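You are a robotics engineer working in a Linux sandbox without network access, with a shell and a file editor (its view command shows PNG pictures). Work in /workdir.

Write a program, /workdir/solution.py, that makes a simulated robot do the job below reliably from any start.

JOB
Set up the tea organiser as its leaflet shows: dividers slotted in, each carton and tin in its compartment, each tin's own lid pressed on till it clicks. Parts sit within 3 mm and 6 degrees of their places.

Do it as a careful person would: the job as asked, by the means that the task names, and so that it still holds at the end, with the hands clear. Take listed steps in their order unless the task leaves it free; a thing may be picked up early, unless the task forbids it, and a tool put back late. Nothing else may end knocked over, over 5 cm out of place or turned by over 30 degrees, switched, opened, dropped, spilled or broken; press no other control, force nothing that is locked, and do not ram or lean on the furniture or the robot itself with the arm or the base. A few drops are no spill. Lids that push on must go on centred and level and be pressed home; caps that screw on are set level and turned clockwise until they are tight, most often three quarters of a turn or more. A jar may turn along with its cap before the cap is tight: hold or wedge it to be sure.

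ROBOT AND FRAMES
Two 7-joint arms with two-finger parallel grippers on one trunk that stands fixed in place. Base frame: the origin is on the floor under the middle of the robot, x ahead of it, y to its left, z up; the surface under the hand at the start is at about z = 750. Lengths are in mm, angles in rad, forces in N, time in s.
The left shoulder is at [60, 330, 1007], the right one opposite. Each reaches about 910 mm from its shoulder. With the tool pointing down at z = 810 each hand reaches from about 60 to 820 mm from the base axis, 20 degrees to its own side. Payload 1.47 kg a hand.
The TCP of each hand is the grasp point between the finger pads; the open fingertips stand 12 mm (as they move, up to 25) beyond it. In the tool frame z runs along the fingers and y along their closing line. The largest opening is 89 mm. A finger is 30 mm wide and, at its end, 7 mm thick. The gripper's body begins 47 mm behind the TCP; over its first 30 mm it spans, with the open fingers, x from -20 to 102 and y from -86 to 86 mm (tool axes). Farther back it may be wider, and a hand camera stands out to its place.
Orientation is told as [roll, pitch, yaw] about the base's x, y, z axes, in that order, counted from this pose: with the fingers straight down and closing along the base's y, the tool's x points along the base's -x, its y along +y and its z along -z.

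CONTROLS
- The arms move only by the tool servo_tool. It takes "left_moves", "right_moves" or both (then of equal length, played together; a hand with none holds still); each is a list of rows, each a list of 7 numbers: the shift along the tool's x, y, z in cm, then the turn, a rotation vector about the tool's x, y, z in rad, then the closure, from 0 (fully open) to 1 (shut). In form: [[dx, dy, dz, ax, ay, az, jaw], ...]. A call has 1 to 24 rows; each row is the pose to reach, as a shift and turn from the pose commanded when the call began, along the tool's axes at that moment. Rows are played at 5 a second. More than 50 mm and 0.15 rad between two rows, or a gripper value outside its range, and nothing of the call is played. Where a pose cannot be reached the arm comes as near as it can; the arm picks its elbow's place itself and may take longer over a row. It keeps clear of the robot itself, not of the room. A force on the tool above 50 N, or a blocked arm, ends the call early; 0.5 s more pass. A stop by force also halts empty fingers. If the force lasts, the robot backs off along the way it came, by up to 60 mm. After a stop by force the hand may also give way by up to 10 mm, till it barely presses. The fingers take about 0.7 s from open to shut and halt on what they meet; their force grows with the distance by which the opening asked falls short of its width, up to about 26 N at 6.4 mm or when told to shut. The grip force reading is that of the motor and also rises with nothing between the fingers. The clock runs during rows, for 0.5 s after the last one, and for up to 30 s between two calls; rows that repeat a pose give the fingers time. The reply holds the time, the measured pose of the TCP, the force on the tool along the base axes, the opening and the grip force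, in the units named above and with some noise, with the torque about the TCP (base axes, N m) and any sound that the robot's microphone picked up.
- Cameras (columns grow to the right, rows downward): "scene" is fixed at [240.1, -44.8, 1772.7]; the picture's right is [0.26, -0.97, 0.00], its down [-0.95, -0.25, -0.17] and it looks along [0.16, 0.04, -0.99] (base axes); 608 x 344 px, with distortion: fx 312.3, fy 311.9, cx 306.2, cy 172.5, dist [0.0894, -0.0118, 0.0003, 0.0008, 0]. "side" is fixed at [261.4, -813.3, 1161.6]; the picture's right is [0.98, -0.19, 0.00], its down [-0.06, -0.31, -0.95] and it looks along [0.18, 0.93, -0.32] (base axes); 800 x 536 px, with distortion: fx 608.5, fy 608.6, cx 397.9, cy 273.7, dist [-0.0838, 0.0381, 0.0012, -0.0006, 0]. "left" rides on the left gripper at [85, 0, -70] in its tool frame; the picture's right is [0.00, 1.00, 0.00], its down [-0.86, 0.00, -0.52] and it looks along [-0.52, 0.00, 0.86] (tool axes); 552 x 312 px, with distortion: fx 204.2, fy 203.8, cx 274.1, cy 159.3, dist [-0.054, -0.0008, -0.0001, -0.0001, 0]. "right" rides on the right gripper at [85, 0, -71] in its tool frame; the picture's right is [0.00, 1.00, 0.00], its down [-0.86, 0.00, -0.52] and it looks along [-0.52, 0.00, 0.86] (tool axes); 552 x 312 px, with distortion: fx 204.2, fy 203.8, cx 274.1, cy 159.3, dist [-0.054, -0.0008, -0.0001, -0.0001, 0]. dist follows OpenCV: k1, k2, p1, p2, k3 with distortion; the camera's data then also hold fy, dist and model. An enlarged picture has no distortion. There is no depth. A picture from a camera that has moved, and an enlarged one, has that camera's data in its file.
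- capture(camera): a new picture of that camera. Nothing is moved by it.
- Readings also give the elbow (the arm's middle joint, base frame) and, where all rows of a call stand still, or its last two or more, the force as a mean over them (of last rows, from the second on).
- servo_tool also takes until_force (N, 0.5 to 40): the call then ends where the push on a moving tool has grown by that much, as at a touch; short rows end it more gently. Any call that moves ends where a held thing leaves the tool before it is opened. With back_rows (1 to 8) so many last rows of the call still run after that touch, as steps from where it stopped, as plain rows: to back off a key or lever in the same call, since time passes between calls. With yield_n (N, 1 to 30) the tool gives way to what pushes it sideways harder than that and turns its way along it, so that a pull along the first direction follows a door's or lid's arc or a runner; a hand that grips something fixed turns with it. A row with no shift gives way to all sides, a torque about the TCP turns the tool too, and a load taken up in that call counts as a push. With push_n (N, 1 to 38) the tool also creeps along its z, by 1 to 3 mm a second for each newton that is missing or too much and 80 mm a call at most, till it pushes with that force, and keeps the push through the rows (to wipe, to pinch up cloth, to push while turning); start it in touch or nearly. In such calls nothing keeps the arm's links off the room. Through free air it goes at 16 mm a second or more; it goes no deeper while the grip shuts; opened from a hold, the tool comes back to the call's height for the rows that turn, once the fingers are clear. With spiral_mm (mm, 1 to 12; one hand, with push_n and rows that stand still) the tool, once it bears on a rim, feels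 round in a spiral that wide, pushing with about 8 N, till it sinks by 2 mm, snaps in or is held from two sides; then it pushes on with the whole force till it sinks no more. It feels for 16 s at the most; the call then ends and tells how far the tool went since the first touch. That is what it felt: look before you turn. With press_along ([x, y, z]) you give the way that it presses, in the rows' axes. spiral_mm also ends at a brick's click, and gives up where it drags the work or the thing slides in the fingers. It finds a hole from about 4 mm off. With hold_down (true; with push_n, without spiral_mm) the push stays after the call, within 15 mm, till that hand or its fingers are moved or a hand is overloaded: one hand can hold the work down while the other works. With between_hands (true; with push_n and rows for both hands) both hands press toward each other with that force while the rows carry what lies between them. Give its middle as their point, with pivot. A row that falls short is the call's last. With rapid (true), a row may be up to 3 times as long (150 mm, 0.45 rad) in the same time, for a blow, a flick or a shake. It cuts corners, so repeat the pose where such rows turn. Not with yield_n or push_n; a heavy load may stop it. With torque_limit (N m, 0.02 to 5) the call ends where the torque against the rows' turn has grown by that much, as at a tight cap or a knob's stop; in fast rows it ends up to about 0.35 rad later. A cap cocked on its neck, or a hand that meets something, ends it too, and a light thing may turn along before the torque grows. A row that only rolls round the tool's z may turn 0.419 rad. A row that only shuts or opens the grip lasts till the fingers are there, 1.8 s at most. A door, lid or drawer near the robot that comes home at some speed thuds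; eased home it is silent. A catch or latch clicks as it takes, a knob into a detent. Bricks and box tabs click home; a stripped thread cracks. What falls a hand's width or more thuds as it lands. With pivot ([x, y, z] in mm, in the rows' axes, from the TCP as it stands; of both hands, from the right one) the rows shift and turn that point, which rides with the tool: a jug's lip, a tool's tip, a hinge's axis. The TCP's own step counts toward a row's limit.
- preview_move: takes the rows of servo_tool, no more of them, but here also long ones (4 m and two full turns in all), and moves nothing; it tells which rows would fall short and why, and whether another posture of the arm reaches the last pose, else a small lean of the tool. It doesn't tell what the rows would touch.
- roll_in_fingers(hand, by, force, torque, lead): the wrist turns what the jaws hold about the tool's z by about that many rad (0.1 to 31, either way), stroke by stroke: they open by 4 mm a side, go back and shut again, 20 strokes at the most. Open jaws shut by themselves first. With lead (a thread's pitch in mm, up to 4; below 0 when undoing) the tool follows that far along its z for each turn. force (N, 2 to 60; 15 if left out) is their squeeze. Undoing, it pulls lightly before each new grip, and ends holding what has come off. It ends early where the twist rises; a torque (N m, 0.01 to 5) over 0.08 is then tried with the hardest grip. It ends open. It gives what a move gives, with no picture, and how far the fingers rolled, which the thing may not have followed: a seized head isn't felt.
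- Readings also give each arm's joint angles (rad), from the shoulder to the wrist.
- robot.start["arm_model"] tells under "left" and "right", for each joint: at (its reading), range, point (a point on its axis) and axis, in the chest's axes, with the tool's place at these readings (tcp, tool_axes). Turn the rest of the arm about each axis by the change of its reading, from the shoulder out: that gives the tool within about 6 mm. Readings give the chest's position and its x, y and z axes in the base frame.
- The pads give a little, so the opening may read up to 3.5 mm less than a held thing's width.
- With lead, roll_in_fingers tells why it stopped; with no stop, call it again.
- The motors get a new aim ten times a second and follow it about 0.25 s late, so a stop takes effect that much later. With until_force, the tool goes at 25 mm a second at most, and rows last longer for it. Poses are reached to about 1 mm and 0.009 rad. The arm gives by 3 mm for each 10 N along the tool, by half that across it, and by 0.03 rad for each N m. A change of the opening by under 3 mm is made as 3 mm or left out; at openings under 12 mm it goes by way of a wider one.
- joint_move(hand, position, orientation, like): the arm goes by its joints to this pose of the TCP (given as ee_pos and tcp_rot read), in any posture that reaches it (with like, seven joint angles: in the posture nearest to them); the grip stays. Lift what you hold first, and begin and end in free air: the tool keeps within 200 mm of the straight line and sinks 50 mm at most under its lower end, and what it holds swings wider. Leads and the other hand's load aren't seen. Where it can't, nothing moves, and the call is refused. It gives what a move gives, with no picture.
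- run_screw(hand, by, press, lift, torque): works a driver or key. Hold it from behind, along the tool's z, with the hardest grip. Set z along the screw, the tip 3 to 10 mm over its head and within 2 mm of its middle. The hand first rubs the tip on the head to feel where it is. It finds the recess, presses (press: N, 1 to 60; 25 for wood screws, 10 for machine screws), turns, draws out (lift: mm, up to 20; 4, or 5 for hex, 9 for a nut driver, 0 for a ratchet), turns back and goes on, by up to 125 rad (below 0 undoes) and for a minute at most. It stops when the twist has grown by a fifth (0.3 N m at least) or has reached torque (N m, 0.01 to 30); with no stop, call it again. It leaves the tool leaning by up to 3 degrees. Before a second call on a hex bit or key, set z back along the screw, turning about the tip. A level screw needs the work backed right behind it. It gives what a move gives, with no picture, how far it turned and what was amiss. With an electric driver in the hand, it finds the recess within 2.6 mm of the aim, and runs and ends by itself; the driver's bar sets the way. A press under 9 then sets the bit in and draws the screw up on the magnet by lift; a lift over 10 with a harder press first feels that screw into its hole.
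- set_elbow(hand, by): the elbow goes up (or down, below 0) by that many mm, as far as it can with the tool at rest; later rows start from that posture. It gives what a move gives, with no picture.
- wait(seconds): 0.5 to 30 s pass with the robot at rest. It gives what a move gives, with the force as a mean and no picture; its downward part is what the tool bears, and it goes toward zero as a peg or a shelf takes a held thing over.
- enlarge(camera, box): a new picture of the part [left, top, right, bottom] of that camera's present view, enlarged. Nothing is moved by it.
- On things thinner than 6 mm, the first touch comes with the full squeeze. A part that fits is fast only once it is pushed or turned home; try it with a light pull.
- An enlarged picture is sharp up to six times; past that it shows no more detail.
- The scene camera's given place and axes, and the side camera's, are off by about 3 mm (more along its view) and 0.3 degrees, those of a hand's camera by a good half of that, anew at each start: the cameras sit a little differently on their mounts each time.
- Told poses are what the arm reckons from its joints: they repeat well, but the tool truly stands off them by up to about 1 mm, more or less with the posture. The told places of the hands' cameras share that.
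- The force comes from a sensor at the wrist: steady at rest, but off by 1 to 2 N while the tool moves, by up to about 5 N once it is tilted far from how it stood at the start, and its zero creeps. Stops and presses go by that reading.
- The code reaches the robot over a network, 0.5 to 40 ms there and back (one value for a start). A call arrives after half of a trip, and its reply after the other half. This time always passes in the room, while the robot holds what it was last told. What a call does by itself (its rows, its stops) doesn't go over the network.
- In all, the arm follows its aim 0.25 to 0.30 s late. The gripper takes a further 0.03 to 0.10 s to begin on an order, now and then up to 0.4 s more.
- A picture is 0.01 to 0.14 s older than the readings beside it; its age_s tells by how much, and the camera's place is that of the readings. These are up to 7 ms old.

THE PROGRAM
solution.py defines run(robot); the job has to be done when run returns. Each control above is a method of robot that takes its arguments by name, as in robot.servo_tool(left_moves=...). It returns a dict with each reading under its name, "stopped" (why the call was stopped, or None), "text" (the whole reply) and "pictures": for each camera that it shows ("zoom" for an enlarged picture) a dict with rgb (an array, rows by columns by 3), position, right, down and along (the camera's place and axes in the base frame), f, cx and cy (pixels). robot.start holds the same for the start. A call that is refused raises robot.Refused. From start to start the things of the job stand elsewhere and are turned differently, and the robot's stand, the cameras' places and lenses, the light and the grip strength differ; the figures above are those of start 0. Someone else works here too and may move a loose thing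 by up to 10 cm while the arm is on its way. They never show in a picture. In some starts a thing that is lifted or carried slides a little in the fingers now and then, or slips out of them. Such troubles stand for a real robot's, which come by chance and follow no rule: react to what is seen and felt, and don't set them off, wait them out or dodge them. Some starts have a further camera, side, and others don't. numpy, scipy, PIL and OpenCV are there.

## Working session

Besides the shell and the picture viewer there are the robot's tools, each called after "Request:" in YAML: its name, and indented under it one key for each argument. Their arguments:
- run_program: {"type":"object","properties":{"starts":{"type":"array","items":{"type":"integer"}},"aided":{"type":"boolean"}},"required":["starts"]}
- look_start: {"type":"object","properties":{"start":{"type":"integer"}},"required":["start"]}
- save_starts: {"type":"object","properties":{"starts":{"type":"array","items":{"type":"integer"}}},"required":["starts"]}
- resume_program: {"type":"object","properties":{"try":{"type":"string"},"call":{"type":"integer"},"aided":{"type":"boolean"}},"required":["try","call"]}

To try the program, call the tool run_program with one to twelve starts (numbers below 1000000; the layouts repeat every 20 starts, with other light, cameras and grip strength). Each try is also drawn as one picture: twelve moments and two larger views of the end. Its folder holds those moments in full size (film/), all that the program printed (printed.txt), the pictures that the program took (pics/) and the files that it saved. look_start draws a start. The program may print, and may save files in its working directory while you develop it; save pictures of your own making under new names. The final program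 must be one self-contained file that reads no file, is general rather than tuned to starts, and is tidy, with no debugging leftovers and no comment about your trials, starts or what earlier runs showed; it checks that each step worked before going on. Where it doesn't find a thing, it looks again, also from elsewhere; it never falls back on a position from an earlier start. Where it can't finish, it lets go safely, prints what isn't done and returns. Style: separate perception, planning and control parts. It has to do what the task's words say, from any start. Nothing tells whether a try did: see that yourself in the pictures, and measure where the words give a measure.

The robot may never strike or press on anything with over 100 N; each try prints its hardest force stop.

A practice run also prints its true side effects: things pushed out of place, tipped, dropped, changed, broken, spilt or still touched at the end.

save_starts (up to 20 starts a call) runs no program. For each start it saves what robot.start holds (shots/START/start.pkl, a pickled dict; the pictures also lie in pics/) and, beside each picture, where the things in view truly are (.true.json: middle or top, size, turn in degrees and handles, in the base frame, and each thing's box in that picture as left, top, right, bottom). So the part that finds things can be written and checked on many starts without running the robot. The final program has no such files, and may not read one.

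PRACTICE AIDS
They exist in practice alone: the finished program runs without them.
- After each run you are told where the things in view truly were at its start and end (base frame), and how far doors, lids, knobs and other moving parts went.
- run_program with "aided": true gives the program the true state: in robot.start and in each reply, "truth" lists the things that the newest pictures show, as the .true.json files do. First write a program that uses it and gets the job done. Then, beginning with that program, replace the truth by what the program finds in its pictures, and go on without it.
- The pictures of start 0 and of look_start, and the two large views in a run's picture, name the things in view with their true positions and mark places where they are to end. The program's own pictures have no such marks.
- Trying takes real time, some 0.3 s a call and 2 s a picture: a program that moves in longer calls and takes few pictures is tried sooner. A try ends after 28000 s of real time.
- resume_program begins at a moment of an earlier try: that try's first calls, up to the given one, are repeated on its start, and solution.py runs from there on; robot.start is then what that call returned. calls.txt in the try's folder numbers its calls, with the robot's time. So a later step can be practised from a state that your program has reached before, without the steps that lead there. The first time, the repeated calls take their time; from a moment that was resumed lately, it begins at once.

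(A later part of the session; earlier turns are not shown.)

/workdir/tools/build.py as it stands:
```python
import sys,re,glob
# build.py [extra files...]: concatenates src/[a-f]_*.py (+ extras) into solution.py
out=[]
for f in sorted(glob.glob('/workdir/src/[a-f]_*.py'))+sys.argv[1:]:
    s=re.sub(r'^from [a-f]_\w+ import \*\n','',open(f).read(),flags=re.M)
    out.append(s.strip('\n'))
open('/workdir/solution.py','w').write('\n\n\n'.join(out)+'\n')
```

Request:
run_program:
  starts: [69,70,71,72,73,74]

```text
start 69: the program ran to its end; ended at 716 s after 474 calls; force stops 0; side effects: none; picture: runs/042_start69/film.png
truly, at the start (base frame, mm): tea organiser middle [453.0, -50.0, 771.0], turned -90.0 degrees; long divider middle [326.0, -33.0, 772.0], turned -81.0 degrees; short divider middle [257.0, -44.0, 772.0], turned -81.0 degrees; short divider middle [292.0, -39.0, 772.0], turned -81.0 degrees; red tea tin middle [374.0, -227.0, 783.0], turned -176.0 degrees; green tea tin middle [283.0, -243.0, 783.0], turned 164.0 degrees; blue tea tin middle [466.0, -216.0, 783.0], turned -145.0 degrees; sugar carton middle [464.0, 158.0, 794.0], turned 28.0 degrees; stirrer carton middle [305.0, 120.0, 806.0], turned -156.0 degrees; sweetener carton middle [613.0, 136.0, 784.0], turned 135.0 degrees; red tin lid middle [580.0, -86.0, 755.0], turned -60.0 degrees; green tin lid middle [573.0, -302.0, 755.0], turned -84.0 degrees; blue tin lid middle [599.0, -186.0, 755.0], turned 16.0 degrees; medium paper cup middle [453.0, 265.0, 789.0], turned -70.0 degrees; small paper cup middle [560.0, 240.0, 780.0], turned 98.0 degrees; large paper cup middle [293.0, 290.0, 796.0], turned -43.0 degrees
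truly, at the end (base frame, mm): tea organiser middle [454.0, -49.0, 771.0], turned -90.0 degrees; long divider middle [454.0, -49.0, 774.0], turned -90.0 degrees; short divider middle [454.0, -81.0, 774.0], turned -180.0 degrees; short divider middle [454.0, -16.0, 774.0], turned -180.0 degrees; red tea tin middle [422.0, 17.0, 789.0], turned -91.0 degrees; green tea tin middle [421.0, -48.0, 789.0], turned -89.0 degrees; blue tea tin middle [421.0, -113.0, 789.0], turned -90.0 degrees; sugar carton middle [486.0, 16.0, 800.0], turned 0.0 degrees; stirrer carton middle [486.0, -50.0, 812.0], turned -180.0 degrees; sweetener carton middle [487.0, -115.0, 790.0], turned 90.0 degrees; red tin lid middle [422.0, 17.0, 819.0], turned -90.0 degrees; green tin lid middle [421.0, -48.0, 819.0], turned -47.0 degrees; blue tin lid middle [421.0, -113.0, 819.0], turned 30.0 degrees; small paper cup middle [288.0, 410.0, 780.0], turned -43.0 degrees; medium paper cup middle [413.0, 360.0, 789.0], turned -43.0 degrees; large paper cup middle [293.0, 545.0, 783.0], turned 47.0 degrees

start 70: the program ran to its end; ended at 811 s after 534 calls; force stops 0; side effects: none; picture: runs/042_start70/film.png
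truly, at the start (base frame, mm): tea organiser middle [503.0, 50.0, 771.0], turned -90.0 degrees; long divider middle [381.0, 78.0, 772.0], turned -99.0 degrees; short divider middle [312.0, 89.0, 772.0], turned -99.0 degrees; short divider middle [347.0, 83.0, 772.0], turned -99.0 degrees; red tea tin middle [406.0, -118.0, 783.0], turned 38.0 degrees; green tea tin middle [541.0, -114.0, 783.0], turned -104.0 degrees; blue tea tin middle [531.0, -202.0, 783.0], turned 140.0 degrees; sugar carton middle [645.0, 257.0, 794.0], turned 103.0 degrees; stirrer carton middle [545.0, 235.0, 806.0], turned -66.0 degrees; sweetener carton middle [329.0, 227.0, 784.0], turned -179.0 degrees; red tin lid middle [637.0, 140.0, 755.0], turned -92.0 degrees; green tin lid middle [668.0, -169.0, 755.0], turned -110.0 degrees; blue tin lid middle [630.0, 58.0, 755.0], turned 71.0 degrees; large paper cup middle [343.0, 390.0, 796.0], turned -43.0 degrees; medium paper cup middle [503.0, 365.0, 789.0], turned -70.0 degrees; divider stand middle [347.0, 83.0, 757.0], turned -99.0 degrees
truly, at the end (base frame, mm): tea organiser middle [504.0, 49.0, 771.0], turned -90.0 degrees; long divider middle [504.0, 49.0, 774.0], turned -90.0 degrees; short divider middle [504.0, 17.0, 774.0], turned -180.0 degrees; short divider middle [504.0, 81.0, 774.0], turned 180.0 degrees; red tea tin middle [470.0, 115.0, 789.0], turned -83.0 degrees; green tea tin middle [471.0, 49.0, 789.0], turned -86.0 degrees; blue tea tin middle [472.0, -15.0, 789.0], turned -83.0 degrees; sugar carton middle [536.0, 114.0, 800.0], turned 90.0 degrees; stirrer carton middle [536.0, 47.0, 812.0], turned -89.0 degrees; sweetener carton middle [536.0, -17.0, 790.0], turned 180.0 degrees; red tin lid middle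 [470.0, 115.0, 819.0], turned -87.0 degrees; green tin lid middle [471.0, 49.0, 819.0], turned -77.0 degrees; blue tin lid middle [472.0, -15.0, 819.0], turned 121.0 degrees; large paper cup middle [343.0, 390.0, 796.0], turned -43.0 degrees; small paper cup middle [338.0, 510.0, 780.0], turned -43.0 degrees; medium paper cup middle [463.0, 460.0, 789.0], turned -43.0 degrees
truly, parts that move: pizza box right front ear turns from 90 (shut) to 0 (open) degrees: -0 at the start, -0 to -0 on the way, -0 at the end

start 71: the program ran to its end; ended at 702 s after 454 calls; force stops 0; side effects: none; picture: runs/042_start71/film.png
truly, at the start (base frame, mm): tea organiser middle [565.0, 52.0, 771.0], turned -89.0 degrees; long divider middle [438.0, 60.0, 772.0], turned -92.0 degrees; short divider middle [368.0, 63.0, 772.0], turned -92.0 degrees; short divider middle [403.0, 61.0, 772.0], turned -92.0 degrees; red tea tin middle [461.0, -110.0, 783.0], turned -94.0 degrees; green tea tin middle [371.0, -134.0, 783.0], turned -111.0 degrees; blue tea tin middle [558.0, -128.0, 783.0], turned -139.0 degrees; sugar carton middle [471.0, 214.0, 794.0], turned -31.0 degrees; stirrer carton middle [578.0, 225.0, 806.0], turned -144.0 degrees; sweetener carton middle [374.0, 254.0, 784.0], turned 9.0 degrees; red tin lid middle [718.0, -1.0, 755.0], turned -59.0 degrees; green tin lid middle [682.0, -128.0, 755.0], turned -74.0 degrees; blue tin lid middle [709.0, 242.0, 755.0], turned 28.0 degrees; large paper cup middle [393.0, 390.0, 796.0], turned -43.0 degrees; divider stand middle [403.0, 61.0, 757.0], turned -92.0 degrees; medium paper cup middle [553.0, 365.0, 789.0], turned -70.0 degrees
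truly, at the end (base frame, mm): tea organiser middle [565.0, 51.0, 771.0], turned -89.0 degrees; long divider middle [565.0, 51.0, 774.0], turned -89.0 degrees; short divider middle [566.0, 19.0, 774.0], turned 1.0 degrees; short divider middle [565.0, 83.0, 774.0], turned 1.0 degrees; red tea tin middle [533.0, 115.0, 789.0], turned -87.0 degrees; green tea tin middle [533.0, 50.0, 789.0], turned -89.0 degrees; blue tea tin middle [534.0, -14.0, 789.0], turned -88.0 degrees; sugar carton middle [596.0, 117.0, 800.0], turned -89.0 degrees; stirrer carton middle [598.0, 52.0, 812.0], turned -180.0 degrees; sweetener carton middle [598.0, -12.0, 790.0], turned 2.0 degrees; red tin lid middle [533.0, 115.0, 819.0], turned 40.0 degrees; green tin lid middle [533.0, 50.0, 819.0], turned -50.0 degrees; blue tin lid middle [534.0, -14.0, 819.0], turned -1.0 degrees; large paper cup middle [393.0, 390.0, 796.0], turned -43.0 degrees; small paper cup middle [388.0, 510.0, 780.0], turned -43.0 degrees; medium paper cup middle [513.0, 460.0, 789.0], turned -43.0 degrees
truly, parts that move: pizza box right front ear turns from 90 (shut) to 0 (open) degrees: -0 at the start, -0 to -0 on the way, -0 at the end

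start 72: the program ran to its end; ended at 676 s after 457 calls; force stops 0; side effects: none; picture: runs/042_start72/film.png
truly, at the start (base frame, mm): tea organiser middle [439.0, -66.0, 771.0], turned 91.0 degrees; long divider middle [317.0, -30.0, 772.0], turned -97.0 degrees; short divider middle [247.0, -22.0, 772.0], turned -97.0 degrees; short divider middle [282.0, -26.0, 772.0], turned -97.0 degrees; red tea tin middle [317.0, -297.0, 783.0], turned 66.0 degrees; green tea tin middle [314.0, -187.0, 783.0], turned -52.0 degrees; blue tea tin middle [430.0, -251.0, 783.0], turned -102.0 degrees; sugar carton middle [584.0, 101.0, 794.0], turned -119.0 degrees; stirrer carton middle [497.0, 141.0, 806.0], turned -74.0 degrees; sweetener carton middle [373.0, 151.0, 784.0], turned -135.0 degrees; red tin lid middle [585.0, -131.0, 755.0], turned -95.0 degrees; green tin lid middle [558.0, -223.0, 755.0], turned 63.0 degrees; blue tin lid middle [600.0, 15.0, 755.0], turned -11.0 degrees; medium paper cup middle [453.0, 265.0, 789.0], turned -70.0 degrees; small paper cup middle [560.0, 240.0, 780.0], turned 98.0 degrees; large paper cup middle [293.0, 290.0, 796.0], turned -43.0 degrees
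truly, at the end (base frame, mm): tea organiser middle [440.0, -65.0, 771.0], turned 91.0 degrees; long divider middle [441.0, -65.0, 774.0], turned -89.0 degrees; short divider middle [440.0, -32.0, 774.0], turned -179.0 degrees; short divider middle [441.0, -98.0, 774.0], turned -179.0 degrees; red tea tin middle [474.0, -129.0, 789.0], turned 93.0 degrees; green tea tin middle [472.0, -65.0, 789.0], turned 93.0 degrees; blue tea tin middle [471.0, 0.0, 789.0], turned 91.0 degrees; sugar carton middle [409.0, -132.0, 800.0], turned -179.0 degrees; stirrer carton middle [408.0, -67.0, 812.0], turned -89.0 degrees; sweetener carton middle [406.0, -2.0, 790.0], turned -179.0 degrees; red tin lid middle [474.0, -129.0, 819.0], turned -87.0 degrees; green tin lid middle [472.0, -65.0, 819.0], turned 85.0 degrees; blue tin lid middle [471.0, 0.0, 819.0], turned -18.0 degrees; small paper cup middle [288.0, 410.0, 780.0], turned -43.0 degrees; medium paper cup middle [413.0, 360.0, 789.0], turned -43.0 degrees; large paper cup middle [293.0, 545.0, 783.0], turned 47.0 degrees

start 73: the program ran to its end; ended at 949 s after 619 calls; force stops 0; side effects: none; picture: runs/042_start73/film.png
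truly, at the start (base frame, mm): tea organiser middle [448.0, -8.0, 771.0], turned 94.0 degrees; long divider middle [329.0, 48.0, 772.0], turned -81.0 degrees; short divider middle [260.0, 37.0, 772.0], turned -81.0 degrees; short divider middle [295.0, 43.0, 772.0], turned -81.0 degrees; red tea tin middle [379.0, -184.0, 783.0], turned -84.0 degrees; green tea tin middle [254.0, -122.0, 783.0], turned -93.0 degrees; blue tea tin middle [471.0, -187.0, 783.0], turned -93.0 degrees; sugar carton middle [539.0, 190.0, 794.0], turned -107.0 degrees; stirrer carton middle [589.0, 103.0, 806.0], turned -64.0 degrees; sweetener carton middle [425.0, 170.0, 784.0], turned -20.0 degrees; red tin lid middle [588.0, -155.0, 755.0], turned -4.0 degrees; green tin lid middle [579.0, -248.0, 755.0], turned 110.0 degrees; blue tin lid middle [584.0, -14.0, 755.0], turned 66.0 degrees; medium paper cup middle [453.0, 315.0, 789.0], turned -70.0 degrees; small paper cup middle [560.0, 290.0, 780.0], turned 98.0 degrees; divider stand middle [295.0, 43.0, 757.0], turned -81.0 degrees
truly, at the end (base frame, mm): tea organiser middle [449.0, -9.0, 771.0], turned 94.0 degrees; long divider middle [449.0, -9.0, 774.0], turned -86.0 degrees; short divider middle [447.0, 23.0, 774.0], turned 4.0 degrees; short divider middle [451.0, -42.0, 774.0], turned 4.0 degrees; red tea tin middle [486.0, -71.0, 789.0], turned 96.0 degrees; green tea tin middle [481.0, -6.0, 789.0], turned 94.0 degrees; blue tea tin middle [477.0, 58.0, 789.0], turned 96.0 degrees; sugar carton middle [421.0, -76.0, 800.0], turned -175.0 degrees; stirrer carton middle [417.0, -12.0, 812.0], turned -85.0 degrees; sweetener carton middle [412.0, 53.0, 790.0], turned 4.0 degrees; red tin lid middle [486.0, -71.0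, 819.0], turned 8.0 degrees; green tin lid middle [481.0, -6.0, 819.0], turned 138.0 degrees; blue tin lid middle [477.0, 58.0, 819.0], turned 77.0 degrees; medium paper cup middle [413.0, 410.0, 789.0], turned -43.0 degrees; small paper cup middle [288.0, 460.0, 780.0], turned -43.0 degrees; large paper cup middle [293.0, 340.0, 796.0], turned -43.0 degrees

start 74: the program ran to its end; ended at 692 s after 442 calls; force stops 0; side effects: none; picture: runs/042_start74/film.png
truly, at the start (base frame, mm): tea organiser middle [553.0, 50.0, 771.0], turned -90.0 degrees; long divider middle [409.0, 51.0, 772.0], turned -98.0 degrees; short divider middle [340.0, 61.0, 772.0], turned -98.0 degrees; short divider middle [374.0, 56.0, 772.0], turned -98.0 degrees; red tea tin middle [462.0, -110.0, 783.0], turned -59.0 degrees; green tea tin middle [363.0, -199.0, 783.0], turned -85.0 degrees; blue tea tin middle [369.0, -106.0, 783.0], turned -90.0 degrees; sugar carton middle [486.0, 247.0, 794.0], turned 121.0 degrees; stirrer carton middle [575.0, 203.0, 806.0], turned -161.0 degrees; sweetener carton middle [374.0, 254.0, 784.0], turned -49.0 degrees; red tin lid middle [643.0, -140.0, 755.0], turned -21.0 degrees; green tin lid middle [675.0, 114.0, 755.0], turned -91.0 degrees; blue tin lid middle [686.0, 212.0, 755.0], turned 134.0 degrees; divider stand middle [374.0, 56.0, 757.0], turned -98.0 degrees; large paper cup middle [393.0, 390.0, 796.0], turned -43.0 degrees; medium paper cup middle [553.0, 365.0, 789.0], turned -70.0 degrees
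truly, at the end (base frame, mm): tea organiser middle [554.0, 51.0, 771.0], turned -90.0 degrees; long divider middle [554.0, 51.0, 774.0], turned -90.0 degrees; short divider middle [554.0, 18.0, 774.0], turned 0.0 degrees; short divider middle [554.0, 83.0, 774.0], turned 0.0 degrees; red tea tin middle [521.0, 114.0, 789.0], turned -90.0 degrees; green tea tin middle [521.0, 51.0, 789.0], turned -90.0 degrees; blue tea tin middle [521.0, -14.0, 789.0], turned -88.0 degrees; sugar carton middle [586.0, 115.0, 800.0], turned 90.0 degrees; stirrer carton middle [586.0, 50.0, 812.0], turned -180.0 degrees; sweetener carton middle [586.0, -15.0, 790.0], turned -90.0 degrees; red tin lid middle [521.0, 114.0, 819.0], turned 8.0 degrees; green tin lid middle [521.0, 51.0, 819.0], turned -106.0 degrees; blue tin lid middle [521.0, -14.0, 819.0], turned 110.0 degrees; large paper cup middle [393.0, 390.0, 796.0], turned -43.0 degrees; small paper cup middle [388.0, 510.0, 780.0], turned -43.0 degrees; medium paper cup middle [513.0, 460.0, 789.0], turned -43.0 degrees
truly, parts that move: pizza box right front ear turns from 90 (shut) to 0 (open) degrees: -0 at the start, -0 to -0 on the way, -0 at the end
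```

```bash
cd /workdir && cp solution.py /tmp/solution_plain_v10.py && python3 tools/build.py tools/x_debug.py && awk 'length>110' /tmp/solution_plain_v10.py; cat runs/042_start70/printed.txt; cat tools/tr.sh tools/rs.sh; ls runs/042_start70 | head; ls runs/042_start70/pics | wc -l
```

```text
    peaks = (change == ndimage.maximum_filter1d(change, 9)) & (change > np.clip(0.5 * change.max(), 0.01, 0.015))
#!/bin/bash
# tr.sh run from to [width]
awk -v a=$2 -v b=$3 '$1>=a && $1<=b' runs/$1/trace.txt | sed -e 's/np\.[a-z0-9]*//g; s/  */ /g; s/\[ /[/g; s/ q \[[^]]*\]//' | cut -c1-${4:-170}
#!/bin/bash
# rs.sh run [from]: recovery story
awk -v a=${2:-0} '$1>=a' /workdir/runs/$1/trace.txt | grep -E "REFIND|FAILED|hand_over|crack" | sed -e 's/np\.[a-z0-9]*//g; s/  */ /g; s/ t0 / /; s/MOVE FAILED//; s/(.*|/(/; s/ True in None [0-9]*s//' | grep -v "slipped out" | cut -c1-${3:-125}
calls.txt
film
film.png
pics
printed.txt
solution.py
370
```

Request:
run_program:
  starts: [70]
  aided: true

```text
start 70: the program ran to its end; ended at 666 s after 451 calls; force stops 0; side effects: none; picture: runs/043_start70/film.png
truly, at the start (base frame, mm): tea organiser middle [503.0, 50.0, 771.0], turned -90.0 degrees; long divider middle [381.0, 78.0, 772.0], turned -99.0 degrees; short divider middle [312.0, 89.0, 772.0], turned -99.0 degrees; short divider middle [347.0, 83.0, 772.0], turned -99.0 degrees; red tea tin middle [406.0, -118.0, 783.0], turned 38.0 degrees; green tea tin middle [541.0, -114.0, 783.0], turned -104.0 degrees; blue tea tin middle [531.0, -202.0, 783.0], turned 140.0 degrees; sugar carton middle [645.0, 257.0, 794.0], turned 103.0 degrees; stirrer carton middle [545.0, 235.0, 806.0], turned -66.0 degrees; sweetener carton middle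 [329.0, 227.0, 784.0], turned -179.0 degrees; red tin lid middle [637.0, 140.0, 755.0], turned -92.0 degrees; green tin lid middle [668.0, -169.0, 755.0], turned -110.0 degrees; blue tin lid middle [630.0, 58.0, 755.0], turned 71.0 degrees; large paper cup middle [343.0, 390.0, 796.0], turned -43.0 degrees; medium paper cup middle [503.0, 365.0, 789.0], turned -70.0 degrees; divider stand middle [347.0, 83.0, 757.0], turned -99.0 degrees
truly, at the end (base frame, mm): tea organiser middle [503.0, 50.0, 771.0], turned -90.0 degrees; long divider middle [503.0, 50.0, 774.0], turned -90.0 degrees; short divider middle [503.0, 17.0, 774.0], turned 180.0 degrees; short divider middle [504.0, 82.0, 774.0], turned 0.0 degrees; red tea tin middle [471.0, 115.0, 789.0], turned -91.0 degrees; green tea tin middle [470.0, 50.0, 789.0], turned -89.0 degrees; blue tea tin middle [470.0, -16.0, 789.0], turned -87.0 degrees; sugar carton middle [536.0, 114.0, 800.0], turned 90.0 degrees; stirrer carton middle [537.0, 49.0, 812.0], turned -90.0 degrees; sweetener carton middle [535.0, -15.0, 790.0], turned 180.0 degrees; red tin lid middle [471.0, 115.0, 819.0], turned -85.0 degrees; green tin lid middle [470.0, 50.0, 819.0], turned -81.0 degrees; blue tin lid middle [470.0, -16.0, 819.0], turned -10.0 degrees; large paper cup middle [343.0, 390.0, 796.0], turned -43.0 degrees; small paper cup middle [338.0, 510.0, 780.0], turned -43.0 degrees; medium paper cup middle [463.0, 460.0, 789.0], turned -43.0 degrees
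truly, parts that move: pizza box right front ear turns from 90 (shut) to 0 (open) degrees: -0 at the start, -0 to -0 on the way, -0 at the end
GRADE n 12 worst 1.8 mm 3 deg

calls 450 setbacks 0 real 366
```

```bash
cd /workdir && cat src/c_perception.py | sed -n 1,430p
```

```text
from b_models import *
# ======================================================================================
# Perception
# ======================================================================================

WORK_AREA = np.array([(170.0, -440.0), (820.0, 420.0)])
STANDING = np.array([30, 30, 1.0, 0.002, 0.002, 0.5])     # how far a fit may stray from its guess
HELD = np.array([3, 3, 3, 0.02, 0.02, 0.02])
HELD_FAST = np.array([3, 3, 1, 1e-4, 1e-4, 0.02])
HELD_EDGE_ON = np.array([3, 1, 0.01, 1e-4, 1e-4, 0.02])
ANY_WAY = np.array([8, 8, 8, 0.2, 0.2, 0.2])
FLAT = np.array([8, 8, 1, 1e-4, 1e-4, 0.2])
FAR = 2000.0
GREYS = ('white', 'black', 'metal')
TABLE_TINT = np.array([0.09, -0.26])                      # log of red/green and blue/green


def ramp(value, low, high):
    return np.clip((value - low) / (high - low), 0, 1)


def colour_match(colour, tone):
    """From 0 to 1, how well tones (redness, blueness, lightness against the table's) fit a colour."""
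    red, blue, light = np.moveaxis(tone, -1, 0)
    neutral = ramp(abs(red + 0.04), 0.13, 0.09) * ramp(abs(blue - 0.15), 0.23, 0.17)
    dark, lit = ramp(light - 2.2 * blue, -0.95, -1.15), ramp(light, -0.9, -0.7)
    warmth = red + 0.5 * blue                              # the same for a wood in light and in shade
    rules = {
        'red': lambda: ramp(red, 0.3, 0.42) * ramp(blue, -0.3, -0.2),
        'green': lambda: ramp(red, -0.15, -0.25) * ramp(blue, -0.02, -0.12),
        'blue': lambda: ramp(blue, 0.34, 0.42) * ramp(red, -0.1, -0.17),
        'yellow': lambda: ramp(blue, -0.35, -0.5) * ramp(abs(red - 0.12), 0.22, 0.14),
        'white': lambda: neutral * (1 - dark) * ramp(blue, 0.06, 0.11),
        'black': lambda: neutral * dark,
        'metal': lambda: neutral * ramp(blue, 0.06, 0.11),
        'walnut': lambda: ramp(abs(warmth - 0.2), 0.115, 0.085) * ramp(abs(blue + 0.12), 0.38, 0.3),
        'pine': lambda: ramp(abs(warmth - 0.072), 0.055, 0.032) * ramp(abs(blue + 0.14), 0.28, 0.2),
        'table': lambda: ramp(np.hypot(red, blue * 0.7), 0.11, 0.07) * ramp(blue, 0.095, 0.06) * lit,
        'mat': lambda: ramp(np.hypot(red + 0.3, blue - 0.1), 0.14, 0.09) * lit,
    }
    return rules[colour]()


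class View:
    """One picture with its camera.  Blockers are bodies in front of the scene, such as the hand."""

    def __init__(self, picture, told=None, correction=np.zeros(6), blockers=(), table_tone=None):
        axes = np.column_stack([picture['right'], picture['down'], picture['along']])
        self.told = told or Pose(picture['position'], Rotation.from_matrix(axes).as_matrix())
        self.camera = self.told.nudged(correction)
        self.focal = np.array([picture['f'], picture.get('fy', picture['f'])])
        self.centre = np.array([picture['cx'], picture['cy']])
        self.radial = np.asarray(picture.get('dist', (0.0, 0.0)))[:2]
        self.rgb = np.asarray(picture['rgb'], np.float32)
        self.size = np.array(self.rgb.shape[1::-1])
        self.blockers = list(blockers)
        self.table_tone = table_tone
        self._cache = {}

    def project(self, points, camera=None):
        camera = camera or self.camera
        local = (points - camera.p) @ camera.R
        flat = local[..., :2] / np.maximum(local[..., 2:], 1e-3)
        r2 = np.minimum((flat ** 2).sum(axis=-1, keepdims=True), 4.0)
        return self.centre + self.focal * flat * (1 + self.radial[0] * r2 + self.radial[1] * r2 ** 2)

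    def pixels_per_mm(self, point):
        return self.focal[0] / max(30.0, (point - self.camera.p) @ self.camera.R[:, 2])

    def contains(self, pixels, margin=2):
        return ((pixels >= margin) & (pixels <= self.size - 1 - margin)).all(axis=-1)

    def sees(self, points, solids=()):
        seen = self.contains(self.project(points), 4)
        for solid in (*self.blockers, *solids):
            seen[seen] = solid.entry(self.camera.p, points[seen]) > 1
        return seen

    @staticmethod
    def sample(image, pixels):
        table = pixels.reshape(len(pixels), -1, 2).astype(np.float32)
        values = cv2.remap(image, table, None, cv2.INTER_LINEAR, borderMode=cv2.BORDER_REPLICATE)
        return values.reshape(pixels.shape[:-1] + image.shape[2:])

    def cached(self, key, make):
        if key not in self._cache:
            self._cache[key] = make()
        return self._cache[key]

    def raw_tone(self):
        red, green, blue = np.log(cv2.GaussianBlur(self.rgb, (0, 0), 0.8) + 2).transpose(2, 0, 1)
        return np.dstack([red - green, blue - green, np.maximum(np.maximum(red, blue), green)])

    def measure_table_tone(self):
        """The commonest table-like tone of the work area, which takes out the camera's cast."""
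        spots = grid(np.arange(280, 680, 6.0), np.arange(-230, 280, 6.0), [TABLE]).reshape(-1, 3)
        tones = self.sample(self.raw_tone(), self.project(spots[self.sees(spots)]))
        tones = tones[tones[:, 2] > np.percentile(tones[:, 2], 45)]
        tint = TABLE_TINT
        for radius in (0.16, 0.1, 0.06, 0.05):
            gaps = np.linalg.norm(tones[:, :2] - tint, axis=1)
            near = tones[gaps <= max(radius, gaps.min())]
            tint = np.median(near[:, :2], axis=0)
        return np.array([*tint, np.median(near[:, 2]) - max(tint[0], 0)], np.float32)

    def mask(self, colour):
        tone = self.cached('tone', lambda: self.cached('raw', self.raw_tone) - self.table_tone)
        return self.cached(colour, lambda: colour_match(colour, tone).astype(np.float32))

    def surface(self, part):
        """Which pixels look like the part."""
        mask = self.mask(part.colour)
        return np.maximum(mask, self.mask('metal')) if part.kind == 'tin' else mask

    def depth(self, solids):
        """For each pixel, the depth of the nearest of the solids, or FAR."""
        coarse = grid(np.arange(0, self.size[1] + 3, 3.0), np.arange(0, self.size[0] + 3, 3.0))
        bent = flat = (coarse[..., ::-1] - self.centre) / self.focal
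        for _ in range(5):
            r2 = (flat ** 2).sum(axis=-1, keepdims=True)
            flat = bent / (1 + self.radial[0] * r2 + self.radial[1] * r2 ** 2)
        ends = self.camera @ (FAR * np.dstack([flat, np.ones(flat.shape[:2])]))
        depth = (FAR * first_hit(solids, self.camera.p, ends)).astype(np.float32)
        return depth.repeat(3, axis=0).repeat(3, axis=1)[1:self.size[1] + 1, 1:self.size[0] + 1]

    def silhouette(self, solids):
        return (self.depth(solids) < FAR).astype(np.float32)

    def clear(self, pixels):
        """Whether the pixels show the scene, being in the picture and not behind a blocker."""
        blocked = self.cached('blocked', lambda: self.silhouette(self.blockers))
        return self.contains(pixels) & (self.sample(blocked, pixels) < 0.5)

    def edge_field(self, blur):
        """The direction of edges as a doubled angle, about equally strong for all clear edges."""
        def make():
            smooth = np.log(cv2.GaussianBlur(self.rgb, (0, 0), max(0.7, 0.6 * blur)) + 20)
            dy, dx = np.gradient(smooth, axis=(0, 1))
            xx, yy, xy = (dx * dx).sum(axis=2), (dy * dy).sum(axis=2), (dx * dy).sum(axis=2)
            floor = (0.07 / max(1.0, 0.6 * blur)) ** 2
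            return cv2.GaussianBlur(np.dstack([xx - yy, 2 * xy]) / (xx + yy + floor)[..., None],
                                    (0, 0), 0.6 * blur)
        return self.cached(('edges', blur), make)


def frame_around(view, pixels):
    """The box of the view's picture to enlarge so that it shows the pixels."""
    low, high = np.maximum(pixels.min(axis=0), 0), np.minimum(pixels.max(axis=0), view.size)
    size = view.size * np.clip(((high - low) / view.size).max(), 1 / 6, 1.0)
    corner = np.clip((low + high - size) / 2, 0, view.size - size)
    return [int(v) for v in (*corner, *(corner + size))]


# ---- Fitting a shape's edges to pictures ---------------------------------------------

@dataclass
class Fit:
    pose: Pose
    support: float            # the share of the edges in sight that the pictures bear out
    count: int                # how many edge samples were in sight


def visible_edges(view, shape, pose, solids):
    """The shape's edge samples in sight (own frame), their pixels and their normals in the picture."""
    eye = pose.inverse() @ view.camera.p
    edges = shape.outline(eye)
    own = [solid.placed(pose, -0.25) for solid in shape.solids]
    rays = edges[:, :3] - eye
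    end_on = abs((rays * edges[:, 3:]).sum(axis=1)) > 0.98 * np.linalg.norm(rays, axis=1)
    edges = edges[view.sees(pose @ edges[:, :3], [*own, *solids]) & ~end_on]
    pixels = view.project(pose @ edges[:, :3])
    run = view.project(pose @ (edges[:, :3] + 0.5 * edges[:, 3:])) - pixels
    run /= np.linalg.norm(run, axis=1, keepdims=True) + 1e-9
    return edges[:, :3], pixels, np.c_[-run[:, 1], run[:, 0]]


def nearest_edges(view, pixels, normals, reach):
    """The offset along each normal to the likeliest edge within reach, and that edge's strength."""
    steps = np.arange(-np.ceil(reach) - 2, np.ceil(reach) + 2.1, 0.5)
    runs = np.c_[normals[:, 1], -normals[:, 0]]
    taps = (pixels[:, None, None] + normals[:, None, None] * steps[:, None, None]
            + runs[:, None, None] * np.arange(-2, 2.1)[:, None])
    profile = view.sample(view.rgb, taps).mean(axis=2)
    slope = 2 * ndimage.gaussian_filter1d(profile, 1.3, axis=1, order=1, mode='nearest')
    slope = np.linalg.norm(slope, axis=2)
    strength = slope / (profile.mean(axis=2) + 30)
    peaks = (slope == ndimage.maximum_filter1d(slope, 3, axis=1)) & (abs(steps) <= reach + 0.25)
    merit = np.sqrt(strength) * peaks * np.exp(-0.5 * (steps / reach) ** 2)
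    rows, best = np.arange(len(pixels)), np.clip(merit.argmax(axis=1), 1, len(steps) - 2)
    before, at, after = (slope[rows, best + k] for k in (-1, 0, 1))
    fraction = np.clip(0.5 * (before - after) / np.minimum(before - 2 * at + after, -1e-6), -1, 1)
    return steps[best] + 0.5 * fraction, (strength * peaks)[rows, best]


def edge_equations(view, shape, pose, solids, reach_mm):
    """Weighted linear equations for twists of the part and of the camera, and which edges agree."""
    points, pixels, normals = visible_edges(view, shape, pose, solids)
    if len(points) == 0:
        return np.zeros((0, 12)), np.zeros(0), np.zeros(0, bool)
    scale = view.pixels_per_mm(pose @ shape.middle)
    reach = max(1.5, reach_mm * scale)
    offsets, strength = nearest_edges(view, pixels, normals, reach)
    columns = []
    for k, twist in enumerate(np.tile(np.diag([0.01] * 3 + [1e-4] * 3), (2, 1))):
        moved = (view.project(pose.nudged(twist) @ points) if k < 6
                 else view.project(pose @ points, view.camera.nudged(twist)))
        columns.append(((moved - pixels) * normals).sum(axis=1) / twist.max())
    weights = np.sqrt(ramp(strength, 0.015, 0.08) / (1 + (offsets / (0.35 * reach)) ** 2))
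    agreeing = (strength > 0.025) & (abs(offsets) < max(1.0, 0.5 * scale))
    return np.column_stack(columns) * weights[:, None], offsets * weights, agreeing


def refine(shape, guess, views, solids=(), freedom=STANDING, reaches=(2.5, 1.5, 1.0, 0.6, 0.6)):
    """Moves the guess until the shape's edges lie on the pictures' edges."""
    pose = guess
    prior = np.kron(np.eye(2), turn(-UP * guess.yaw) @ guess.R) / freedom[:, None]
    for reach in reaches:
        found = [edge_equations(view, shape, pose, solids, reach) for view in views]
        slopes, offsets, agreeing = (np.concatenate(column) for column in zip(*found))
        system = np.vstack([slopes[:, :6], prior])
        wanted = np.r_[offsets, -prior @ guess.twist_to(pose)]
        pose = pose.nudged(np.linalg.lstsq(system, wanted, rcond=None)[0])
    return Fit(pose, agreeing.mean() if len(agreeing) else 0.0, len(agreeing))


def best_of(shape, poses, shifts, views, solids, step):
    """Of the poses, each tried at every shift, the one whose edges best meet those in the pictures."""
    best_score, best = -np.inf, poses[0]
    for pose in poses:
        scores, count = np.zeros(len(shifts)), 20
        for view in views:
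            points, _, normals = visible_edges(view, shape, pose, solids)
            if len(points) == 0:
                continue
            blur = 2.0 ** np.round(np.log2(np.clip(0.7 * step * view.pixels_per_mm(pose.p), 1, 8)))
            doubled = np.c_[normals[:, 0] ** 2 - normals[:, 1] ** 2, 2 * normals.prod(axis=1)]
            pixels = view.project(pose @ points + shifts[:, None])
            scores += (view.sample(view.edge_field(blur), pixels) * doubled).sum(axis=(1, 2))
            count += len(points)
        if scores.max() / count > best_score:
            best_score, best = scores.max() / count, pose.shifted(shifts[scores.argmax()])
    return best


def locate(shape, guess, views, solids=(), reach=8.0, swing=0.05, freedom=STANDING):
    """Finds a part that stands within reach (mm) and swing (rad) of the guess."""
    step = max(1.5, reach / 6)
    span = np.arange(-np.ceil(reach / step), np.ceil(reach / step) + 0.5) * step
    turns = int(np.ceil(swing * shape.size[0] / 2 / step)) if shape.symmetry else 0
    poses = [Pose(guess.p, turn(UP * angle) @ guess.R)
             for angle in np.linspace(-swing, swing, 2 * turns + 1) * bool(turns)]
    start = best_of(shape, poses, grid(span, span, [0.0]).reshape(-1, 3), views, solids, step)
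    fits = [refine(shape, pose, views, solids, freedom) for pose in (guess, start)]
    return max(fits, key=lambda fit: fit.support)


def colour_change(view, strip, blur):
    """How fast the colour changes from each row of a strip of points to the next."""
    profile = np.log(view.sample(view.rgb, view.project(strip)).mean(axis=1) + 25)
    return np.linalg.norm(ndimage.gaussian_filter1d(profile, blur, axis=0, order=1), axis=1)


def top_sides(top, view):
    """The middle and the width of a divider's top, which runs along the x axis of the pose."""
    across = np.arange(-6, 6, 0.025)
    change = colour_change(view, top @ grid(np.arange(-7, 7, 0.15), across, [0.0])[:, :, 0].swapaxes(0, 1), 3)
    pairs = np.outer(change, change) * (abs(across - across[:, None] - 4.6) < 0.8)
    first, second = across[list(np.unravel_index(pairs.argmax(), pairs.shape))]
    return (first + second) / 2, second - first


def top_end(top, view):
    """Where along the x axis of the pose a divider's top breaks off."""
    along = np.arange(-13, 20, 0.1)
    change = colour_change(view, top @ grid(along, np.linspace(-1.5, 1.5, 13), [0.0])[:, :, 0], 5)
    peaks = (change == ndimage.maximum_filter1d(change, 9)) & (change > np.clip(0.5 * change.max(), 0.01, 0.015))
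    return along[peaks.argmax()] if peaks.any() else 0.0


def divider_in_fingers(shape, guess, far_view, near_view):
    """A held divider's pose by its top, which is all that shows of it.  The end next to the camera tells
    by its width whether it has sunk.  If so, the far end or notch tells whether the rest has followed."""
    length, _, height = shape.size
    eye, inset = guess.inverse() @ near_view.camera.p, 15.0
    spot = Pose.level(np.sign(eye[0]) * (length / 2 - inset), 0, height, np.pi * (eye[0] < 0))
    middle, width = top_sides(guess @ spot, near_view)
    sunk = (DIVIDER_TOP / width - 1) * (eye[2] - height)
    top = guess @ spot @ Pose((0, middle, -sunk * (sunk > 2.8)))
    top = top @ Pose((top_end(top @ Pose((inset, 0, 0)), near_view), 0, 0))
    if sunk > 2.8:
        span = shape.top_run - inset
        far = top @ Pose.level(-span, 0, 0, np.pi)
        eye = far.inverse() @ far_view.camera.p
        beyond = top_end(far, far_view)
        top = top @ Pose(R=turn([0, beyond * eye[2] / (beyond - eye[0]) / span, 0]))
    return top @ spot.inverse()


def locate_held(shape, guess, tool, views):
    """Finds a part in the fingers, where it may have slid along the pads or swung between them."""
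    if shape.kind == 'divider':
        start = divider_in_fingers(shape, guess, *views)
        return refine(shape, start, views, freedom=HELD_EDGE_ON, reaches=(1.0, 0.6, 0.4, 0.4))
    kept = refine(shape, guess, views, freedom=HELD_FAST)
    if kept.support > 0.92:
        return kept
    sideways, load = np.outer(np.arange(-6, 6.1, 0.75), tool.R[:, 0]), tool.inverse() @ guess
    fits = []
    for drop in np.arange(-3, 19, 3.0):
        poses = [tool.nudged([0, 0, drop, 0, swing, 0]) @ load for swing in np.arange(-4, 5) * 0.035]
        start = best_of(shape, poses, sideways, views, (), 1.0)
        fits.append(refine(shape, start, views, freedom=HELD))
    slid = max(fits, key=lambda fit: fit.support)
    return slid if slid.support > kept.support + 0.05 else kept


def calibrate(shape, pose, views, solids):
    """The error of a hand camera's told mounting, from views of one part with the wrist turned."""
    freedom = np.array([30, 30, 0.05, 0.002, 0.002, 0.5, 1.0, 1.0, 1.5, 0.002, 0.002, 0.002])
    guess, correction = pose, np.zeros(6)
    sightings = [locate(shape, pose, [view], solids).pose for view in views]
    for reach in (1.5, 1.0, 1.0, 0.6, 0.6):
        system = [np.diag(1 / freedom)]
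        wanted = [-np.r_[guess.twist_to(pose), correction] / freedom]
        for view, seen in zip(views, sightings or [pose] * len(views)):
            slopes, offsets, _ = edge_equations(view, shape, seen, solids, reach)
            system.append(slopes)
            wanted.append(offsets + slopes[:, :6] @ pose.twist_to(seen))
        step = np.linalg.lstsq(np.vstack(system), np.concatenate(wanted), rcond=None)[0]
        pose, correction, sightings = pose.nudged(step[:6]), correction + step[6:], None
        for view in views:
            view.camera = view.told.nudged(correction)
    return correction, refine(shape, pose, views, solids, reaches=(0.6,))


def align(view, part):
    """Shifts a fixed camera's told place so that its picture shows the part where it is."""
    fit = locate(part.shape, part.pose, [view], reach=12.0, freedom=STANDING * (1, 1, 0.01, 1, 1, 1))
    view.camera = view.camera.shifted(part.pose.p - fit.pose.p)


# ---- Searching the table ---------------------------------------------------------------

def plan_view(views, images, covers, xs, ys, z):
    """What the views' images show, on average, at a level plane.  What is covered is left out."""
    spots = grid(xs, ys, [z])[:, :, 0]
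    total, count = np.zeros(spots.shape[:2]), np.zeros(spots.shape[:2])
    for view, image, cover in zip(views, images, covers):
        pixels = view.project(spots)
        clear = view.clear(pixels) & (view.sample(cover, pixels) < 0.5)
        total += view.sample(image, pixels) * clear
        count += clear
    return (total / np.maximum(count, 1)).astype(np.float32)


def footprint_kernel(shape, yaw, cell):
    """A filter that answers to the shape's footprint with a clear margin around it."""
    half = np.array(shape.size[:2]) / 2
    span = np.arange(-(np.hypot(*half) + 14) // cell, (np.hypot(*half) + 14) // cell + 2)
    span = (span - span.mean()) * cell
    local = grid(span, span) @ turn(UP * yaw)[:2, :2]
    outside = (abs(local) - half).max(axis=2) if shape.symmetry else np.linalg.norm(local, axis=2) - half[0]
    core, margin = outside < -2, (outside > 3) & (outside < 14)
    return (core / core.sum() - margin / margin.sum()).astype(np.float32)


def proposals(part, views, area, solids, table, count):
    """Scores and poses of a part in the area, the best first: where its colour fills its form.
    Its walls count less than its top, since they take on the tint of what lies around."""
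    shape, cell = part.shape, 4.0
    reach = np.hypot(*shape.size[:2]) / 2 + 14
    xs, ys = (np.arange(low - reach, high + reach, cell) for low, high in area.T)
    surfaces = [view.surface(part) for view in views]
    covers = [view.silhouette(solids) * (1 - surface) for view, surface in zip(views, surfaces)]
    levels = TABLE + shape.size[2] * np.array([0.1, 0.5, 0.95])
    layers = [plan_view(views, surfaces, covers, xs, ys, z) for z in levels]
    filled = layers[-1] * (1 + np.min(layers, axis=0)) / 2
    yaws = np.arange(0, shape.symmetry, 12 / shape.size[0]) if shape.symmetry else [0.0]
    scores = np.array([cv2.filter2D(filled, -1, footprint_kernel(shape, yaw, cell)) for yaw in yaws])
    score = scores.max(axis=0)
    if shape.kind == 'tin':
        wall = plan_view(views, [view.mask(part.colour) for view in views], covers, xs, ys, levels[0])
        score *= ramp(ndimage.uniform_filter(wall, 11), 0.0, 0.25)
    spots = grid(xs, ys)
    score *= ((spots >= area[0]) & (spots <= area[1])).all(axis=2)
    feet = grid(xs, ys, [TABLE + 3])[:, :, 0]
    score *= table.distance(feet) < 45
    for solid in solids:
        score *= solid.distance(feet) > 15
    found = []
    while len(found) < count and score.max() > 0.1:
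        i, j = np.unravel_index(score.argmax(), score.shape)
        found.append((score[i, j], Pose.level(xs[i], ys[j], TABLE, yaws[scores[:, i, j].argmax()])))
        score[np.linalg.norm(spots - spots[i, j], axis=2) < 28] = 0
    return found


def colour_share(part, pose, views, solids=()):
    """The share of the part's surface in sight that has its colour (of a tin: its wall's)."""
    length, width, height = part.shape.size
    if part.kind == 'tin':
        points = np.vstack([circle(26.0, z, 24) for z in (12, 20, 52, 55)])
        normals = points * (1, 1, 0) / 26.0
    else:
        inset = np.linspace(-0.3, 0.3, 5)
        points = grid(inset * length, inset * width, [height]).reshape(-1, 3)
        normals = np.tile(UP, (len(points), 1))
    points, normals = pose @ points, normals @ pose.R.T
    own = [solid.placed(pose, -0.25) for solid in part.shape.solids]
    matching, total = 0.0, 1e-6
    for view in views:
        rays = view.camera.p - points
        facing = np.maximum((rays * normals).sum(axis=1), 0) / np.linalg.norm(rays, axis=1)
        weights = facing ** 3 * view.sees(points, [*own, *solids])
        matching += weights @ view.sample(view.mask(part.colour), view.project(points))
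        total += weights.sum()
    return matching / total


def search(part, views, area, solids, table):
    """The best fit of a part that stands on the table within the area, or None."""
    best, best_merit = None, 0.2
    guesses = proposals(part, views, area, solids, table, 8)
    for score, guess in guesses:
        weight = (score / guesses[0][0]) ** 0.3
        if best_merit > min(0.8, 0.95 * weight):
            break
        fit = locate(part.shape, guess, views, solids, reach=14.0, swing=24 / part.shape.size[0])
        merit = weight * fit.support * min(1.0, colour_share(part, fit.pose, views, solids) / 0.3)
        if merit > best_merit:
```

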